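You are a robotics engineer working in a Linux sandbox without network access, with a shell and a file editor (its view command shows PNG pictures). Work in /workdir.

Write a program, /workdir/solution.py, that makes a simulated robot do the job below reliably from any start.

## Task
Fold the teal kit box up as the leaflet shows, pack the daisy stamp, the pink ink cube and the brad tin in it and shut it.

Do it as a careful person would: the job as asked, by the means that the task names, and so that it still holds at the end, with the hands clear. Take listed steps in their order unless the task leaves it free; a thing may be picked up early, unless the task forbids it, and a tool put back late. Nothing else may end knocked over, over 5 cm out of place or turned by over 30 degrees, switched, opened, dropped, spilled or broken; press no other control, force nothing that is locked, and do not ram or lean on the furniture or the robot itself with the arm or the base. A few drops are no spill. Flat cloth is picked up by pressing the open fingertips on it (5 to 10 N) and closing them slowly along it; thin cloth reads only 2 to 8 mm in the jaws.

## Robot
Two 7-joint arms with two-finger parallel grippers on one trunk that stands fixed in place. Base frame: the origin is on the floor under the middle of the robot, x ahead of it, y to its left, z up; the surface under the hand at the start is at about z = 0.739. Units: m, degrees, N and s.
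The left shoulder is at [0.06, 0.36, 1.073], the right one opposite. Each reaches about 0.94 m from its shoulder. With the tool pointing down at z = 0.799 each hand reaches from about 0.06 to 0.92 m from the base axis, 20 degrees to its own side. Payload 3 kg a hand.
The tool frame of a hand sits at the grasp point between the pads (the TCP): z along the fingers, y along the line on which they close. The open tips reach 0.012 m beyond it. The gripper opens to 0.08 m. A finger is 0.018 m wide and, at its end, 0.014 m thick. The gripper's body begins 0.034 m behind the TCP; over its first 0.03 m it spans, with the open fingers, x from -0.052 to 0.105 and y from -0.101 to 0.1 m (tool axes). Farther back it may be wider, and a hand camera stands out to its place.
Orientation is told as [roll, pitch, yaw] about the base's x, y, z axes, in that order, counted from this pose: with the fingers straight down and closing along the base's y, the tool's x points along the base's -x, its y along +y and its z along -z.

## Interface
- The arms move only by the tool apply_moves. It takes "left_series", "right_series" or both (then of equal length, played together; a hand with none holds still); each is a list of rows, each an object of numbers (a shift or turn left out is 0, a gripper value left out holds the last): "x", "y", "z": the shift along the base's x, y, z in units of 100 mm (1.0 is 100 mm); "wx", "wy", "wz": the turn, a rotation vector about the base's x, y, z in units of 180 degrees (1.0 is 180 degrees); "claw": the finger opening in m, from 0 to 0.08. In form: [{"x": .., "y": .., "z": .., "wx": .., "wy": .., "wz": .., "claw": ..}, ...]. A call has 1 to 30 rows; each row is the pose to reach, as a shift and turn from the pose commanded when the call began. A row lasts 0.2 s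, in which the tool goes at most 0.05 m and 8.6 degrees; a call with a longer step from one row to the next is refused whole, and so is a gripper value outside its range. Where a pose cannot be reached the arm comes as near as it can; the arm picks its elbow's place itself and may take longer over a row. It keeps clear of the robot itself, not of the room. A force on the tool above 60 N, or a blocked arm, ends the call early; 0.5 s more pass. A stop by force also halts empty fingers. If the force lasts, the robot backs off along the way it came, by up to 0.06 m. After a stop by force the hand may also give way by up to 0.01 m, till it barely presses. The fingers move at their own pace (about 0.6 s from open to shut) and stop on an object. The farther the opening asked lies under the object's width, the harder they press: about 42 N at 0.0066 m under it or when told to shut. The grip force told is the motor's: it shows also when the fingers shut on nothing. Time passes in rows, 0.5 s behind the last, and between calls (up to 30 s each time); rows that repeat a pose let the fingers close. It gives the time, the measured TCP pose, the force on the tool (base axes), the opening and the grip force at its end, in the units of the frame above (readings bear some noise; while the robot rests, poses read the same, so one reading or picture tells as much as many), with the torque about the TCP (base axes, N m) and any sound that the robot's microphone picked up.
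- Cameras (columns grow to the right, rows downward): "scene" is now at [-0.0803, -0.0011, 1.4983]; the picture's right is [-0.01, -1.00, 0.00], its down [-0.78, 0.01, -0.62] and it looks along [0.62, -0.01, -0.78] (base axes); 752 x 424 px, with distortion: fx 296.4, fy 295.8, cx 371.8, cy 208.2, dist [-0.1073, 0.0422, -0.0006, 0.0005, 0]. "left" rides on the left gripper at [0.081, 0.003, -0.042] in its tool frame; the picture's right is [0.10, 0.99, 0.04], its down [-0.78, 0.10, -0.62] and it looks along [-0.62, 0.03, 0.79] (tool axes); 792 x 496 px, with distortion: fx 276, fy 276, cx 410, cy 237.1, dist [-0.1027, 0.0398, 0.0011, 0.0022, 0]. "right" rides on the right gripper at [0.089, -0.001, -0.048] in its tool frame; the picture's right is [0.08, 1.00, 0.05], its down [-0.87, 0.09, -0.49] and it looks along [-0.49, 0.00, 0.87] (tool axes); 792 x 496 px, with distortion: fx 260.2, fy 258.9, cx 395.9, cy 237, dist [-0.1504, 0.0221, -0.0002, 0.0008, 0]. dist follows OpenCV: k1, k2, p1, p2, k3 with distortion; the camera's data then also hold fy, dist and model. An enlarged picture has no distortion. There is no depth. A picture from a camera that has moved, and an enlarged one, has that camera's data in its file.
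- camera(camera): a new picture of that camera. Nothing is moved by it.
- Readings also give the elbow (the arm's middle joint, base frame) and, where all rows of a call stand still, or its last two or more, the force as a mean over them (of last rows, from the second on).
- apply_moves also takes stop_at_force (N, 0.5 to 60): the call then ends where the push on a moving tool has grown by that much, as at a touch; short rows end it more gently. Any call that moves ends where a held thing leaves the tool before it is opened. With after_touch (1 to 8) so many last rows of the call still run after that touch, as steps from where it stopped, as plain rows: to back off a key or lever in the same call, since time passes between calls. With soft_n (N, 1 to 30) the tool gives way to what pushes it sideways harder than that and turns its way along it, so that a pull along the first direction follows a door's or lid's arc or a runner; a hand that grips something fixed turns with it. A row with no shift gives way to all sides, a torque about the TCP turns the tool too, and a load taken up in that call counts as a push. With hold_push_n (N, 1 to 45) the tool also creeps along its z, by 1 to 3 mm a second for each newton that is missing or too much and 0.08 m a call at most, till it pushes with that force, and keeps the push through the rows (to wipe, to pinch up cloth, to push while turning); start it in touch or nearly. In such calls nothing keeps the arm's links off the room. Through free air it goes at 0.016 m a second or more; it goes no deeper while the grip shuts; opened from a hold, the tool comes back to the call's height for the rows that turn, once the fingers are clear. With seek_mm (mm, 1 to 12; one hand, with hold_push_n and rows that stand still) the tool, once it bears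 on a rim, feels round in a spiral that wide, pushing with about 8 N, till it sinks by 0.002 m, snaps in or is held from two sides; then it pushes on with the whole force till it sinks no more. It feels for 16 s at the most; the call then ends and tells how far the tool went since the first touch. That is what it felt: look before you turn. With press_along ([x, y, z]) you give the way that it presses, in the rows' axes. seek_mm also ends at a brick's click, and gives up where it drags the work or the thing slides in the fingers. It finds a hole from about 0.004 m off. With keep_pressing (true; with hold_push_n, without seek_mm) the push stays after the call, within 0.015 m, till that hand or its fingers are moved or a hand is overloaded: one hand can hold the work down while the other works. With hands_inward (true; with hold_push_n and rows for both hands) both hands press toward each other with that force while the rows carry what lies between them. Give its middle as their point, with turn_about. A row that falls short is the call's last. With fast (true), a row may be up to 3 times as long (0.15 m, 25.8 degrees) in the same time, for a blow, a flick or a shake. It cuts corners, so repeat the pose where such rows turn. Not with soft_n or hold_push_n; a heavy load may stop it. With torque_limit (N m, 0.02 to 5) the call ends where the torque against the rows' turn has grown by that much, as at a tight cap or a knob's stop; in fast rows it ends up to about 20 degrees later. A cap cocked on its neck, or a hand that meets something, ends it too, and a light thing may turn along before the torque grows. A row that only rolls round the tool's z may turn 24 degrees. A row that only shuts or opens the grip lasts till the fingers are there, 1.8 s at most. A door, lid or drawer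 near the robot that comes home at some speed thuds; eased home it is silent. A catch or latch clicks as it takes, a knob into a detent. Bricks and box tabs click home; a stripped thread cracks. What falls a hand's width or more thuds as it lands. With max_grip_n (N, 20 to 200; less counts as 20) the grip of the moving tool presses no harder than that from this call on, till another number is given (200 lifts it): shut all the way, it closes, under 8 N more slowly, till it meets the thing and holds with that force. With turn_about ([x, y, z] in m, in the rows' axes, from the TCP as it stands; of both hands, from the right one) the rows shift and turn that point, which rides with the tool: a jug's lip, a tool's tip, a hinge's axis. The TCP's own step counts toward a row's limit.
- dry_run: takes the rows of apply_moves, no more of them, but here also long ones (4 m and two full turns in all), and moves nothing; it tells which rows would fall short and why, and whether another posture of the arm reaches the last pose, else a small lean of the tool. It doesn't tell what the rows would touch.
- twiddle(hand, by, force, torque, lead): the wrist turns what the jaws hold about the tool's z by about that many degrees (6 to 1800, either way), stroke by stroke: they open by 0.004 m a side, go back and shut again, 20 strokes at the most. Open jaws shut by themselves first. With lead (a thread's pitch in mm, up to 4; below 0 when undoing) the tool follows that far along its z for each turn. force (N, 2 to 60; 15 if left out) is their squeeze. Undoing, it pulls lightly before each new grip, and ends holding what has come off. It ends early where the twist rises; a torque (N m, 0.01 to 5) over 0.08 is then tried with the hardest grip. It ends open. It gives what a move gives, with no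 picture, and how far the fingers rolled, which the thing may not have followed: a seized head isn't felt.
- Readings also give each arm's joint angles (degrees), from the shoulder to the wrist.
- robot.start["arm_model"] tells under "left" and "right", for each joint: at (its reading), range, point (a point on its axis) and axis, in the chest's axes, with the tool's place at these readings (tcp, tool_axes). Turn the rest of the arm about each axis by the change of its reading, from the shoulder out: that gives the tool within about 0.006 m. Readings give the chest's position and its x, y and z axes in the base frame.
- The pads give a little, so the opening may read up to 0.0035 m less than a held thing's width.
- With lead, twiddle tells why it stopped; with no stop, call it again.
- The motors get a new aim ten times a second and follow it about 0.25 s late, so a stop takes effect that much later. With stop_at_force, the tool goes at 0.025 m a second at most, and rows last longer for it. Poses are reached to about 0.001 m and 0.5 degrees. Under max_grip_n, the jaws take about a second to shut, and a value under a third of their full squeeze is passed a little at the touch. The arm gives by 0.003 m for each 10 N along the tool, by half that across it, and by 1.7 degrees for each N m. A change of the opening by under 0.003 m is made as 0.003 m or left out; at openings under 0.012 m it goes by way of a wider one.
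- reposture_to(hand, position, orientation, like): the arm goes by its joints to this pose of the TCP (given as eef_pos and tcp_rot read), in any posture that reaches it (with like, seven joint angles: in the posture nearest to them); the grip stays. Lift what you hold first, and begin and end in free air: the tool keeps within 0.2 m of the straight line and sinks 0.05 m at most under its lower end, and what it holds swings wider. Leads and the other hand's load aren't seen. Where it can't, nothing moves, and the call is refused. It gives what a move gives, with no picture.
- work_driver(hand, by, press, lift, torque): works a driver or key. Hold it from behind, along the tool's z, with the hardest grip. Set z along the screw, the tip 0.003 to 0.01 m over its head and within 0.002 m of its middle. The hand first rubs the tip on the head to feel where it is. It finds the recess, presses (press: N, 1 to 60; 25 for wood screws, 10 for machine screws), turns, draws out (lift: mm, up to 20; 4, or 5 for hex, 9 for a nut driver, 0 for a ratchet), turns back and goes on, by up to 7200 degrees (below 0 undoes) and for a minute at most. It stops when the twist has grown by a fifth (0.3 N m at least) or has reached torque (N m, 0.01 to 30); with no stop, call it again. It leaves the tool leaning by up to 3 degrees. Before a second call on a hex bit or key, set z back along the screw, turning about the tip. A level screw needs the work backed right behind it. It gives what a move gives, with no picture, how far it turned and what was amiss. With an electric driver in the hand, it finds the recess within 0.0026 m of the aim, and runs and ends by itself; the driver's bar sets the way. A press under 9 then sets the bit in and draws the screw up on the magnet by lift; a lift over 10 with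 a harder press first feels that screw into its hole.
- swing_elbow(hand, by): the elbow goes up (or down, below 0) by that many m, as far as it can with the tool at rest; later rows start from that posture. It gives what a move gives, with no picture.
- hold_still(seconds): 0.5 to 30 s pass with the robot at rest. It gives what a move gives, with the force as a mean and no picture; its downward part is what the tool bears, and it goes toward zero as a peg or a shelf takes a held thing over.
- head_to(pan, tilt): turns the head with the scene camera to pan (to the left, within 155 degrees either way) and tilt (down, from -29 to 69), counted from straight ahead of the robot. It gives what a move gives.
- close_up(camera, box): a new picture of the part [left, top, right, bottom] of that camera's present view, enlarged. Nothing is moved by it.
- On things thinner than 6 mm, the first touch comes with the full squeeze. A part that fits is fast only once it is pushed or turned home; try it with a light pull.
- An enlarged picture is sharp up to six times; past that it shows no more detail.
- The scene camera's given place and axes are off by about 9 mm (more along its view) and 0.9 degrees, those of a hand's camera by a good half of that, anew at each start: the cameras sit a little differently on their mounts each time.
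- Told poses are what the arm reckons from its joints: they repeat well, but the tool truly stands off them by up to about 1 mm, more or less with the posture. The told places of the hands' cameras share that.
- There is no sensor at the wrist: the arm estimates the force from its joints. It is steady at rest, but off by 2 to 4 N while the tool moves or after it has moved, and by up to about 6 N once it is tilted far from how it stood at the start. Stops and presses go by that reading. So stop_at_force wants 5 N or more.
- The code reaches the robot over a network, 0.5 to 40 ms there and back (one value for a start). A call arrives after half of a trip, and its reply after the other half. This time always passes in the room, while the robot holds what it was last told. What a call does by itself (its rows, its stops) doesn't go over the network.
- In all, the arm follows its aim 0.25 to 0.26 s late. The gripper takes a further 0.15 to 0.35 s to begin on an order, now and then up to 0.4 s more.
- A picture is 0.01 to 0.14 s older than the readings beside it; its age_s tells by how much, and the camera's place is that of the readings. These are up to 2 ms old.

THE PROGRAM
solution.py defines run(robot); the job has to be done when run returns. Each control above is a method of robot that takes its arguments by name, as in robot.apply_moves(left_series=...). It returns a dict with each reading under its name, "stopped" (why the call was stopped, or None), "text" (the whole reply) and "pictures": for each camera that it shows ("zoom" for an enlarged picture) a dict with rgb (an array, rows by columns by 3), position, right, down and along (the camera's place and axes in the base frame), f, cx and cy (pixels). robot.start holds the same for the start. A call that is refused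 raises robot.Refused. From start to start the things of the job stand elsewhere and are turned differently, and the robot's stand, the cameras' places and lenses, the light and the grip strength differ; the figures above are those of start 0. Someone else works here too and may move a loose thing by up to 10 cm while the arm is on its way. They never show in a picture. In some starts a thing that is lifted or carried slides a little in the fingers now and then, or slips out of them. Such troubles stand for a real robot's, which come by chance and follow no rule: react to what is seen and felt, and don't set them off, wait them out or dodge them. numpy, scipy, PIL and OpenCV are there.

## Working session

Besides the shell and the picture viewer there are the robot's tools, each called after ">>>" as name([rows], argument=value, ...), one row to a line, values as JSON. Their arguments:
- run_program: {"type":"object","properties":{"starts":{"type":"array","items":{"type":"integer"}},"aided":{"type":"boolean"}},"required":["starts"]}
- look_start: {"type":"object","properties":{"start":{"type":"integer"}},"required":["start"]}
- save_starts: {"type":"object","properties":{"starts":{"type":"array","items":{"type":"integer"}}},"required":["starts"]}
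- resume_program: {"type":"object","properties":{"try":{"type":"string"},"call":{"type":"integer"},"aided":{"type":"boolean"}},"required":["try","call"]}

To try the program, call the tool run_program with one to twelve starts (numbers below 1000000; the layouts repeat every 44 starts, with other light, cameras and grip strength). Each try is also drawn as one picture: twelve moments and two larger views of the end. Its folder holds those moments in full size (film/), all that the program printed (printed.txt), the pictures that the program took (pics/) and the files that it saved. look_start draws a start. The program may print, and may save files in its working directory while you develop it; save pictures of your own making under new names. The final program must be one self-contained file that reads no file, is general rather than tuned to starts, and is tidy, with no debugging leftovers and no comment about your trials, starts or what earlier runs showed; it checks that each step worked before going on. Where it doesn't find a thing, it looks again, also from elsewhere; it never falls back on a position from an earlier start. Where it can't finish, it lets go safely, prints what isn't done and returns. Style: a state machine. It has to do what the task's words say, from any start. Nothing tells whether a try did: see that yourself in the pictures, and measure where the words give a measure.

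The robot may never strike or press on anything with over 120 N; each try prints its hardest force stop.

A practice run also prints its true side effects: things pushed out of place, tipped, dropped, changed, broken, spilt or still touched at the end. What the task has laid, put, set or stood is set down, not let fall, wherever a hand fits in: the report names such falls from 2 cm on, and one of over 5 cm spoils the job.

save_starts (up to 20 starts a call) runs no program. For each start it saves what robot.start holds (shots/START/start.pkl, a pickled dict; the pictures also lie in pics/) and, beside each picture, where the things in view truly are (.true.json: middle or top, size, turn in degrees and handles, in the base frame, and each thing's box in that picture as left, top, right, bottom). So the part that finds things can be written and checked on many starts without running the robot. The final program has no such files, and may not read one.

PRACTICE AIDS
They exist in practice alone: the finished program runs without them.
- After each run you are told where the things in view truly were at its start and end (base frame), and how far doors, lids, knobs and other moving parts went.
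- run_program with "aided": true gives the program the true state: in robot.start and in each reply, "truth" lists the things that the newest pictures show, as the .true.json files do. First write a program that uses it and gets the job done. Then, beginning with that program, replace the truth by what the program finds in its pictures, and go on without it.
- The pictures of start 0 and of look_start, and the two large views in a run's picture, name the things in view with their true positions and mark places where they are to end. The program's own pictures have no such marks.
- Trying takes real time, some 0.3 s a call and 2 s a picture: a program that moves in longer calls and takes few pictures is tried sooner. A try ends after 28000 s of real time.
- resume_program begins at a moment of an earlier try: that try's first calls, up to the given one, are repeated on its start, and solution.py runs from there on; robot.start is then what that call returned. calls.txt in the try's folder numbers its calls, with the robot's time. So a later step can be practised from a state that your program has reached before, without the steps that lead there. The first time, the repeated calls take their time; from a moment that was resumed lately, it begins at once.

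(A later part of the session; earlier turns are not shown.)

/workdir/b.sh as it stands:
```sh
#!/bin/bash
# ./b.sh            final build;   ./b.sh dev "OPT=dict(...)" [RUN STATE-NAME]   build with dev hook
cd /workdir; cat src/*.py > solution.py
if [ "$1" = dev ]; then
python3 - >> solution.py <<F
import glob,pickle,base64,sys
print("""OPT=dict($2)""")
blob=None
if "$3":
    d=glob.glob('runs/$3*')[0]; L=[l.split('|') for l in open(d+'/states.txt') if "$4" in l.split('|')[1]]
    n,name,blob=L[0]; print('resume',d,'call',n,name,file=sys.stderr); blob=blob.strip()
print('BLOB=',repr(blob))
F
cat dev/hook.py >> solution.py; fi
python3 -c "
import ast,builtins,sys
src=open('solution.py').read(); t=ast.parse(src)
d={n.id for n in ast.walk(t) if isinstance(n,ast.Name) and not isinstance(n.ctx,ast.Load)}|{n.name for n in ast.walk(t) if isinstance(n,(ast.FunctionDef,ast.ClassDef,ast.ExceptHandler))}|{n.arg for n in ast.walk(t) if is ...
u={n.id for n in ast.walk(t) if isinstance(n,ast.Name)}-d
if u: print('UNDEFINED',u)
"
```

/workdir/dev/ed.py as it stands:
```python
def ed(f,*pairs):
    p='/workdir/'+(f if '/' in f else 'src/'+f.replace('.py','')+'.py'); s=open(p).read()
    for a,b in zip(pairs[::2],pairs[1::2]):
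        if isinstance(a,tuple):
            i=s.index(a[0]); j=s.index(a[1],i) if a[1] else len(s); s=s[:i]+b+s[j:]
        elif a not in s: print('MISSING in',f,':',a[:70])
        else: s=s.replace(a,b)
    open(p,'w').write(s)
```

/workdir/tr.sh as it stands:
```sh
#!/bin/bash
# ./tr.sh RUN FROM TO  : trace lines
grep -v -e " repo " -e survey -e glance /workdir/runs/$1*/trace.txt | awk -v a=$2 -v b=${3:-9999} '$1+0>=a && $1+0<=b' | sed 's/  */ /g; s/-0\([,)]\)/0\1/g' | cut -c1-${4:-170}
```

```bash
cd /workdir && cat src/d_vision.py src/e_room.py
```

```text
# ---------------------------------------------------------------------------------------------- seeing the card

Matches = namedtuple("Matches", "view panels points pixels normals sought")
PLACE = ("x", "y", "yaw")
SHRINK = 2


def sample(image, pixels):
    pixels = np.clip(pixels, -1e4, 1e4).astype(np.float32)
    return cv2.remap(image, pixels[..., 0], pixels[..., 1], cv2.INTER_LINEAR, borderMode=cv2.BORDER_REPLICATE)


def tealness(rgb):
    return (rgb[..., 1] - rgb[..., 0]) / (rgb[..., 1] + rgb[..., 0] + 4)


def is_teal(rgb):
    return (tealness(rgb) > 0.165) & (rgb[..., 2] > rgb[..., 0]) & (rgb[..., 1] > 12)


def blobs(mask):
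    """The connected parts of a mask, largest first."""
    count, labels, stats, _ = cv2.connectedComponentsWithStats(mask.astype(np.uint8))
    return [labels == i for i in sorted(range(1, count), key=lambda i: -stats[i, cv2.CC_STAT_AREA])[:30]]


class View:
    """A picture freed of distortion. mount is the error of its camera's told pose: a shift and a turn."""

    def __init__(self, camera, picture, mount):
        self.camera = camera
        self.focus = np.array([picture["f"], picture.get("fy", picture["f"])])
        self.centre = np.array([picture["cx"], picture["cy"]])
        self.told = 1000 * np.array(picture["position"]), np.array([picture[k] for k in ("right", "down", "along")]).T
        self.rgb = np.asarray(picture["rgb"], np.float32)
        self.size = np.array(self.rgb.shape[1::-1])
        if picture.get("dist") is not None:
            lens = np.array([[self.focus[0], 0, self.centre[0]], [0, self.focus[1], self.centre[1]], [0, 0, 1]])
            self.rgb = cv2.undistort(self.rgb, lens, np.asarray(picture["dist"], float))
        self.rgb = cv2.GaussianBlur(self.rgb, (0, 0), 0.6)
        self.card = self.card_mask()
        self.areas = np.bincount(self.card.ravel())
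        self.remount(mount)

    def remount(self, mount):
        self.eye, self.axes = compose(self.told, (mount[:3], turn(mount[3:])))

    def card_mask(self):
        """The larger teal patches, numbered and with their holes filled."""
        teal = is_teal(self.rgb[::SHRINK, ::SHRINK]).astype(np.uint8)
        parts = blobs(cv2.morphologyEx(cv2.medianBlur(teal, 3), cv2.MORPH_CLOSE, np.ones((4, 4), np.uint8)))
        mask = np.zeros_like(teal)
        for number, part in enumerate(parts, 1):
            if part.sum() > 0.15 * parts[0].sum():
                rims, _ = cv2.findContours(part.astype(np.uint8), cv2.RETR_EXTERNAL, cv2.CHAIN_APPROX_SIMPLE)
                cv2.drawContours(mask, rims, -1, number, -1, offset=(-1, -1))
        return mask

    def project(self, points):
        local = (np.asarray(points, float) - self.eye) @ self.axes
        return self.centre + self.focus * local[..., :2] / np.maximum(local[..., 2:], 5)

    def rays(self, pixels):
        return unit(np.c_[(pixels - self.centre) / self.focus, np.ones(len(pixels))] @ self.axes.T)

    def on_plane(self, pixels, height):
        rays = self.rays(pixels)
        return self.eye + rays * ((height - self.eye[2]) / np.minimum(rays[:, 2], -1e-3))[:, None]

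    def shows(self, pixels, border=0):
        return ((pixels >= border) & (pixels < self.size - border)).all(-1)

    def overlap(self, corners):
        drawn = np.zeros_like(self.card)
        for panel in corners:
            cv2.fillConvexPoly(drawn, np.round(self.project(panel) * (8 / SHRINK)).astype(np.int32), 1, shift=3)
        covered = np.bincount(self.card[drawn > 0], minlength=len(self.areas))
        return covered[1:].sum() / max(covered[0] + self.areas[1:] @ (covered[1:] > 0), 1)


def overlap(views, box):
    """How well the box's silhouette covers the teal patches that it touches in the views, from 0 to 1."""
    corners = panel_corners(box)
    return np.mean([view.overlap(corners) for view in views])


def apart(a, b):
    return length([a["x"] - b["x"], a["y"] - b["y"], wrap(a["yaw"] - b["yaw"])])


def best_of(views, box, changes):
    """The box with that change which fits best; one that is hardly better than none is not made."""
    return {**box, **max([{}, *changes], key=lambda change: overlap(views, {**box, **change}) - 3e-4 * bool(change))}


def fit_silhouette(views, box, free=PLACE, steps=(16, 8, 4, 2)):
    for step in steps:
        for _ in range(10):
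            before = box
            for key in free:
                size = step * (0.4 if key == "yaw" else 1)
                box = best_of(views, box, [{key: box[key] + size}, {key: box[key] - size}])
            if box == before:
                break
    return box


def search_box(view, box):
    """Finds the box anywhere in a view, however it is turned."""
    if not view.card.any():
        return box
    middle = np.concatenate(panel_corners({**box, "x": 0, "y": 0, "yaw": 0})).mean(0)
    seen = view.on_plane(np.argwhere(view.card)[:, ::-1] * SHRINK, middle[2]).mean(0)
    guesses = [{**box, **dict(zip("xy", seen - rz(yaw) @ middle)), "yaw": yaw} for yaw in range(-180, 180, 30)]
    guesses = sorted((fit_silhouette([view], guess, steps=(16, 8)) for guess in guesses),
                     key=lambda guess: -overlap([view], guess))
    return max((fit_silhouette([view], guess, steps=(4, 2)) for guess in guesses[:5]),
               key=lambda guess: overlap([view], guess))


def expected_edges(view, frames):
    """Points of the card where the view should go from teal to something else, with the outward way there."""
    names, local, world, along, rear, cut = [], [], [], [], [], []
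    for name, (origin, axes) in frames.items():
        panel = PANELS[name]
        face = HALF_CARD * np.sign((view.eye - origin) @ axes[:, 2]) * UP
        for i, (a, b) in enumerate(zip(panel.outline, np.roll(panel.outline, -1, 0))):
            points = np.linspace(a, b, int(length(b - a) / 4) + 1)[1:-1] + face
            names += [name] * len(points)
            cut += [i in panel.cut] * len(points)
            local.append(points)
            world.append(points @ axes.T + origin)
            along.append(np.tile(axes @ unit(b - a), (len(points), 1)))
            rear.append(np.tile(np.r_[axes @ face * -2, axes @ edge_normals(panel.outline)[i]], (len(points), 1)))
    local, world, along, rear = map(np.concatenate, (local, world, along, rear))
    pixels = view.project(world)
    normals = unit((view.project(world + along) - pixels) @ [[0, 1], [-1, 0]])
    normals *= np.sign(dot(normals, view.project(world + rear[:, 3:]) - pixels))[:, None]
    core = dot(normals, view.project(world + rear[:, :3]) - pixels)
    at, inside, outside = (first_hit(frames, view.eye, view.rays(pixels + normals * np.reshape(way, (-1, 1))))
                           for way in (0, -3, np.maximum(core, 0) + 3))
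    keep = (at > length(world - view.eye) - 2) & np.isfinite(inside) & view.shows(pixels, 12)
    keep &= np.isinf(outside) | (np.array(cut) & (core > 1.5))
    keep &= (world - view.eye) @ view.axes[:, 2] > 30
    return np.array(names)[keep], local[keep], pixels[keep], normals[keep]


def match_edges(view, box, span):
    """Looks up to span pixels to both sides of each expected edge for the place where the teal ends."""
    names, points, pixels, normals = expected_edges(view, panel_frames(box))
    if not len(points):
        return Matches(view, names, points, pixels, normals, names)
    ways = np.arange(-span - 3, span + 3.1, 0.5)
    across = pixels[:, None] + normals[:, None] * ways[:, None]
    beside = normals[:, None] @ [[0, 1], [-1, 0]]
    colours = np.mean([sample(view.rgb, across + k * beside) for k in (-1, 0, 1)], 0)
    teal, excess = tealness(colours), colours[..., 1] - colours[..., 0]
    before, after = teal[:, 1:-11], np.minimum(teal[:, 8:-4], teal[:, 10:-2])
    drop = (teal[:, 4:-8] - teal[:, 8:-4]) * ((before > 0.17) & (after < 0.45 * before))
    pick = np.argmax(drop * np.exp(-0.5 * (ways[6:-6] / span) ** 2), 1)
    rows, window = np.arange(len(pick))[:, None], pick[:, None] + np.arange(3, 11)
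    slope = np.maximum(excess[rows, window] - excess[rows, window + 1], 0) ** 2 + 1e-9
    way = dot(slope, ways[window] + 0.25) / slope.sum(1)
    found = drop.max(1) > 0.06
    return Matches(view, names[found], points[found], (pixels + normals * way[:, None])[found], normals[found], names)


def edge_misses(matches, frames):
    world = np.empty_like(matches.points)
    for name, (origin, axes) in frames.items():
        mine = matches.panels == name
        world[mine] = matches.points[mine] @ axes.T + origin
    return dot(matches.view.project(world) - matches.pixels, matches.normals)


def fit_edges(views, box, free=PLACE, mounts=None, spans=(9, 5, 3), slack=1.0):
    """Refines the free values of the box on its edges; given mounts, it refines these too, in place."""
    cameras = list(mounts or ())
    prior = np.r_[[box[key] for key in free], np.zeros(6 * len(cameras))]
    leeway = slack * np.array([1.5 if key == "yaw" else 4 for key in free] + [4, 4, 4, 0.4, 0.4, 0.4] * len(cameras))
    values = np.concatenate([prior[:len(free)], *(mounts[camera] for camera in cameras)])

    def adopt(trial):
        for camera, mount in zip(cameras, trial[len(free):].reshape(-1, 6)):
            mounts[camera] = mount.copy()
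        for view in views:
            if view.camera in cameras:
                view.remount(mounts[view.camera])
        return {**box, **dict(zip(free, trial.tolist()))}

    def misses(trial, matches, scale):
        frames = panel_frames(adopt(trial))
        miss = np.concatenate([edge_misses(m, frames) for m in matches])
        return np.r_[np.sign(miss) * scale * np.sqrt(np.log1p((miss / scale) ** 2)), (trial - prior) / leeway]

    for span in spans:
        matches = [match_edges(view, adopt(values), span) for view in views]
        values = least_squares(misses, values, x_scale=leeway, max_nfev=8, args=(matches, span / 4)).x
    return adopt(values)


def edge_support(views, box):
    """The share of the expected edges that the views show close to where they should be."""
    frames = panel_frames(box)
    matches = [match_edges(view, box, 4) for view in views]
    near = sum((np.abs(edge_misses(m, frames)) < 2.5).sum() for m in matches)
    return near / max(sum(len(m.sought) for m in matches), 30)


def ear_match(views, box, name):
    """How plainly the brown top edge of an ear shows as a line between the teal to both sides of it."""
    origin, axes = panel_frames(box)[name]
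    outline = PANELS[name].outline
    line = np.linspace(outline[1:3], outline[2:4], 16).reshape(-1, 3)
    lines = (line + np.array([-5, 0, 5])[:, None, None] * UP) @ axes.T + origin
    teal = np.array([tealness(sample(view.rgb, view.project(lines))) for view in views]).clip(0, 0.22)
    return (teal[:, ::2].min(1) - teal[:, 1]).clip(0).mean()


def measure_box(views, box, creases):
    """Fits the box's place and the angles of the creases, which may be far from what was expected."""
    stances = (False, True) if "back" in creases else (box["tipped"],)
    box = best_of(views, box, [fit_silhouette(views, {**box, "tipped": tipped}) for tipped in stances])
    box = best_of(views, box, [dict.fromkeys(creases, angle) for angle in range(0, 91, 15)])
    for name in creases:
        box = best_of(views, box, [{name: angle} for angle in range(0, 111, 10)])
    box = fit_silhouette(views, box, PLACE + creases, (4, 2))
    box = fit_edges(views, box, PLACE + creases)
    for name in BACK_EARS:
        if name in creases and box[name] > 55:
            box[name] = max(range(50, 111), key=lambda angle: ear_match(views, {**box, name: angle}, name))
    return box


# ---------------------------------------------------------------------------------------------- the table

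Site = namedtuple("Site", "yaws wrists support sweep")
BOARD_SIZE, BOARD_HEIGHT = (97, 233), 6.0
FLOOR = PANELS["floor"].outline[:, :2].tolist()
MAP_STEP = 4


def warmth(rgb):
    return (rgb[..., 0] - rgb[..., 2]) / (rgb[..., 0] + rgb[..., 2] + 4)


def placed(points, places):
    """Points of the box frame as they lie on the table for each place (x, y, yaw)."""
    return flat(places)[..., None] + np.exp(1j * np.radians(places[..., 2:])) * flat(points)


def outside_by(spots, corners):
    """How far the spots lie outside a convex polygon."""
    corners = corners[:, :2] @ np.eye(2, 3)
    normals = edge_normals(corners)
    return -inside_by(spots, zip(bearing(normals.T), dot(normals, corners)))


def slide(start, end, count):
    """Places from start to end along which the middle of the card goes straight."""
    def middle(places):
        return 58 * np.stack([-sind(places[..., 2]), cosd(places[..., 2]), 0 * places[..., 2]], -1)

    way = np.linspace(start + middle(start), end + middle(end), count + 1)[1:]
    return way - middle(way)


class Table:
    """Where the table ends and what stands on it, as the head's camera sees it; chooses places to work at."""

    def __init__(self, view, box):
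        self.view, self.centre = view, box_frame(box)[0]
        self.outline = np.concatenate(panel_corners(box)) - self.centre
        self.grid = np.dstack(np.meshgrid(np.arange(100, 1200, MAP_STEP), np.arange(-900, 750, MAP_STEP), box["z"]))
        self.rgb = sample(view.rgb, view.project(self.grid))
        blank = np.ones(self.rgb.shape[:2], np.uint8)
        for corners in panel_corners(box):
            cv2.fillConvexPoly(blank, np.round((corners - self.grid[0, 0])[:, :2] / MAP_STEP).astype(np.int32), 0)
        self.off_blank = MAP_STEP * cv2.distanceTransform(blank, cv2.DIST_L2, 3)
        self.warmth = np.median(warmth(self.rgb)[(self.off_blank > 15) & (self.off_blank < 90)])
        self.front = self.find_edge(np.arange(156, 205, 1.0), np.arange(-500, 400, 15))
        behind = self.front[1] - self.centre @ heading(self.front[0])
        self.end = self.find_edge([self.front[0] + 90], np.arange(20, 550, 10) - behind)
        self.wall = self.end[0], self.end[1] + 30
        self.leaflet = self.find_leaflet()
        self.board = self.find_board()
        self.things = [self.board]

    def find_edge(self, ways, along):
        """The nearest straight line, seen from the blank in one of the ways, at which the wood ends."""
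        distances = np.arange((self.outline @ heading(np.mean(ways))).max() - 80, 850, 3)
        scores = []
        for way in ways:
            line = self.centre + distances[:, None, None] * heading(way) + along[:, None] * heading(way + 90)
            near, far = (sample(self.view.rgb, self.view.project(line + k * heading(way))) + 4 for k in (-7, 5))
            ratio = np.log(near / far)
            change = np.abs(ratio.mean(-1)) + 1.5 * np.ptp(ratio, axis=-1)
            scores.append((change.clip(0, 0.45) ** 2 * (warmth(near) > 0.6 * self.warmth) * ~is_teal(far)).mean(1))
        scores = np.array(scores)
        first = np.argmax(scores.max(0) > 0.6 * scores.max())
        way, far = np.unravel_index(np.argmax(scores[:, :first + 10]), scores[:, :first + 10].shape)
        return ways[way], distances[far] + self.centre @ heading(ways[way])

    def find_leaflet(self):
        """The leaflet stands a little in front of where its lowest teal drawings seem to lie on the table."""
        spots = flat(self.grid)
        depth = inside_by(spots, [self.front])
        drawn = is_teal(self.rgb) & (self.off_blank > 30) & (depth > 450) & (inside_by(spots, [self.end]) > 0)
        drawn = cv2.erode(drawn.astype(np.uint8), np.ones((5, 5), np.uint8)) > 0
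        if not drawn.any():
            raise Setback("the leaflet is not in sight")
        return self.front[0] + 180, depth[drawn].min() - 70 - self.front[1]

    def find_board(self):
        """The corners of the grey board."""
        on_table = inside_by(flat(self.grid), [self.front, self.end, self.leaflet]) > 0
        grey = (warmth(self.rgb) < self.warmth / 2 - 0.04) & on_table & (self.off_blank > 6)
        grey = cv2.morphologyEx(cv2.medianBlur(grey.astype(np.uint8), 3), cv2.MORPH_CLOSE, np.ones((6, 6), np.uint8))
        shapes = [cv2.minAreaRect(self.grid[part][:, :2].astype(np.float32)) for part in blobs(grey)]
        misfits = [length(np.sort(shape[1]) - BOARD_SIZE) for shape in shapes]
        if min(misfits, default=np.inf) > 90:
            raise Setback("the goods board is not in sight")
        return cv2.boxPoints(shapes[int(np.argmin(misfits))]).astype(float)

    def clearance(self, spots):
        """The room between the spots and the robot, the wall, the leaflet and whatever lies on the table."""
        room = inside_by(spots, [(180, -180), self.wall, self.leaflet])
        return np.min([room, *(outside_by(spots, corners) for corners in self.things)], 0)

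    def trouble(self, places, card, support):
        """Grows as the card comes near an obstacle or its points of support come near the table's edge."""
        room = self.clearance(placed(card, places)).min(-1)
        hold = inside_by(placed(support, places), [self.front, self.end]).min(-1)
        return (30 - room).clip(0) ** 2 + (20 - hold).clip(0) ** 2

    def way_to(self, site, box, shoulders):
        """The places that lead the box from where it is to the best one for the work, if moving it is worth while."""
        here = np.array([box["x"], box["y"], wrap(box["yaw"] + 150) - 150])
        yaws = np.arange(site.yaws[0], site.yaws[-1] + 1, 5)
        places = np.r_[[here], list(itertools.product(range(280, 760, 15), range(-450, 200, 15), yaws))]
        cost = self.trouble(places, np.r_[footprint(box), site.sweep], site.support)
        cost += ((places[:, 2] - site.yaws[1]) / 3) ** 2
        cost += 1e4 * (np.abs(places[:, 2] - yaws.mean()) > np.ptp(yaws) / 2 + 4)
        for hand, wrists in site.wrists.items():
            far = np.abs(placed(wrists, places) - flat(shoulders[hand]))
            cost += ((far.max(1) - 660).clip(0) / 8) ** 2 + (far.max(1) - 750).clip(0) ** 2
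            cost += ((360 - far.min(1)).clip(0) / 3) ** 2
        away = length((places - here)[:, :2])
        cost += away / 4 + ((away - 170).clip(0) / 4) ** 2
        cost[0] -= 50
        best = places[np.argmin(cost)]
        return self.route(box, best) if length((best - here) * [1, 1, 3]) > 12 else places[:1]

    def route(self, box, goal):
        """Places that lead the box to the goal, by way of a roomy spot to turn at where it needs one."""
        here, card = np.array([box["x"], box["y"], goal[2] + wrap(box["yaw"] - goal[2])]), footprint(box)
        spots = np.array(list(itertools.product(range(320, 720, 20), range(-480, 120, 20), [0])))
        turns = [spots + np.append(-58 * heading(yaw + 90)[:2], yaw) for yaw in (here[2], goal[2])]
        stops = np.stack(np.broadcast_arrays(here, *turns, goal))
        stops = np.concatenate([np.r_[[here], slide(here, goal, 3)][:, None], stops], 1)
        cost = sum(self.trouble(slide(a, b, 9), card, FLOOR).mean(0) * length(b - a) / 100 + length(b - a) / 4
                   for a, b in zip(stops, stops[1:]))
        stops = stops[:, np.argmin(cost)]
        legs = [slide(a, b, int(length((b - a) * [1, 1, 3]) / 14) + 1) for a, b in zip(stops, stops[1:])]
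        return np.concatenate([stops[:1], *legs])


def footprint(box):
    """Points all over what the card covers, in the box frame."""
    panels = panel_corners({**box, "x": 0, "y": 0, "yaw": 0})
    points = np.concatenate([around(corners[:, :2], 60) for corners in panels])
    return points[np.unique(np.round(points / 12), axis=0, return_index=True)[1]]
```

```bash
cd /workdir && ls runs/060_start413030 | head -30; ./tr.sh 060_start413030 510 535 200; echo; ./tr.sh 060_start413030 562 585 200; grep -l "slipped" runs/*/printed.txt
```

```text
cal_023.pkl
cal_031.pkl
cal_039.pkl
calls.txt
film
film.png
gd_482.pkl
gd_486.pkl
gd_496.pkl
gd_509.pkl
gd_513.pkl
gd_532.pkl
gd_536.pkl
gd_546.pkl
gd_559.pkl
gd_563.pkl
gd_582.pkl
gd_586.pkl
gd_596.pkl
gl_053.pkl
gl_073.pkl
gl_092.pkl
gl_108.pkl
gl_117.pkl
gl_138.pkl
gl_147.pkl
gl_172.pkl
gl_184.pkl
gl_208.pkl
gl_220.pkl
511 pick:1498 L(-124.8,-243.3,96.7)F(1,-1,0)g80 | 
512 check_:1490 hold L(-124.7,-243.3,96.9)F(2,-1,-1)g80 | 
514 pick:1502 L(-124.7,-243.8,48.2)F(1,1,0)g54 | 
515 pick:1503 L(-124.6,-244.7,26.6)F(2,0,1)g54 | 
516 pick:1505 L(-124.4,-244.0,26.5)F(2,1,0)g32 | 
517 set_do:1512 L(-45.8,-89.0,80.7)F(2,0,0)g22 | stopped in row 9 (left hand): the held thing left the tool; the commanded pose is now the measured o 
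518 set_do:1512 L(0.5,0.2,79.9)F(1,0,1)g0 | 
519 L(0.2,-0.3,130.7)F(2,0,1)g0 | 
520 L(-0.3,-55.2,215.0)F(0,1,1)g0 | 
531 look_f:1446 L(-135.4,-209.3,192.4)F(2,0,1)g80 | 
534 pick:1498 L(-63.7,-140.3,90.7)F(1,1,1)g80 | 
535 check_:1490 hold L(-63.8,-140.3,90.9)F(1,0,0)g80 | 

562 check_:1490 hold L(-46.3,-218.0,96.0)F(1,-1,0)g80 | 
564 pick:1502 L(-43.3,-218.4,48.6)F(2,0,2)g64 | 
565 pick:1503 L(-43.5,-218.2,26.8)F(2,0,2)g64 | 
566 pick:1505 L(-43.5,-218.2,26.8)F(2,0,2)g41 | 
567 set_do:1512 L(-22.1,-167.5,80.5)F(1,1,0)g0 | stopped in row 4 (left hand): the held thing left the tool; the commanded pose is now the measured o 
568 set_do:1512 L(52.4,-0.8,80.5)F(2,1,1)g0 | 
569 L(52.0,-0.5,130.6)F(2,-1,0)g0 | 
570 L(51.2,-54.7,215.2)F(2,1,0)g0 | 
581 look_f:1446 L(-135.0,-208.9,191.8)F(1,1,1)g80 | 
584 pick:1498 L(-56.0,-223.1,96.4)F(1,1,2)g80 | 
585 check_:1490 hold L(-56.1,-223.2,96.4)F(0,0,1)g80 | 
runs/049_start32/printed.txt
runs/054_start676758/printed.txt
runs/055_start538459/printed.txt
runs/056_start610801/printed.txt
runs/060_start413030/printed.txt
```

```bash
cd /workdir && cat > /tmp/e.py <<'F'
from ed import ed
ed('j_run', "        except Setback as setback:\n", "        except (Setback, ValueError, cv2.error) as setback:\n")
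F
cd dev && PYTHONPATH=. python3 /tmp/e.py && cd .. && ./b.sh dev "cheat=0" && python3 - <<'F'
import random,glob
random.seed(61)
used={int(d.split('start')[1]) for d in glob.glob('/workdir/runs/*_start*')}
print(sorted({u%44 for u in used}))
out=[]
for l in (4,6,7,11,14,24,25,26,27,29,30,32):
    n=l+44*random.randrange(100,22000); assert n not in used; out.append(n)
print(out)
F
```

```text
[0, 1, 2, 3, 4, 5, 6, 7, 8, 9, 10, 11, 12, 13, 14, 15, 16, 17, 18, 19, 20, 21, 22, 23, 24, 25, 26, 27, 28, 29, 30, 31, 32, 33, 34, 35, 36, 37, 38, 39]
[717336, 266382, 807011, 316943, 466634, 427308, 467173, 44378, 705347, 519757, 522530, 98284]
```

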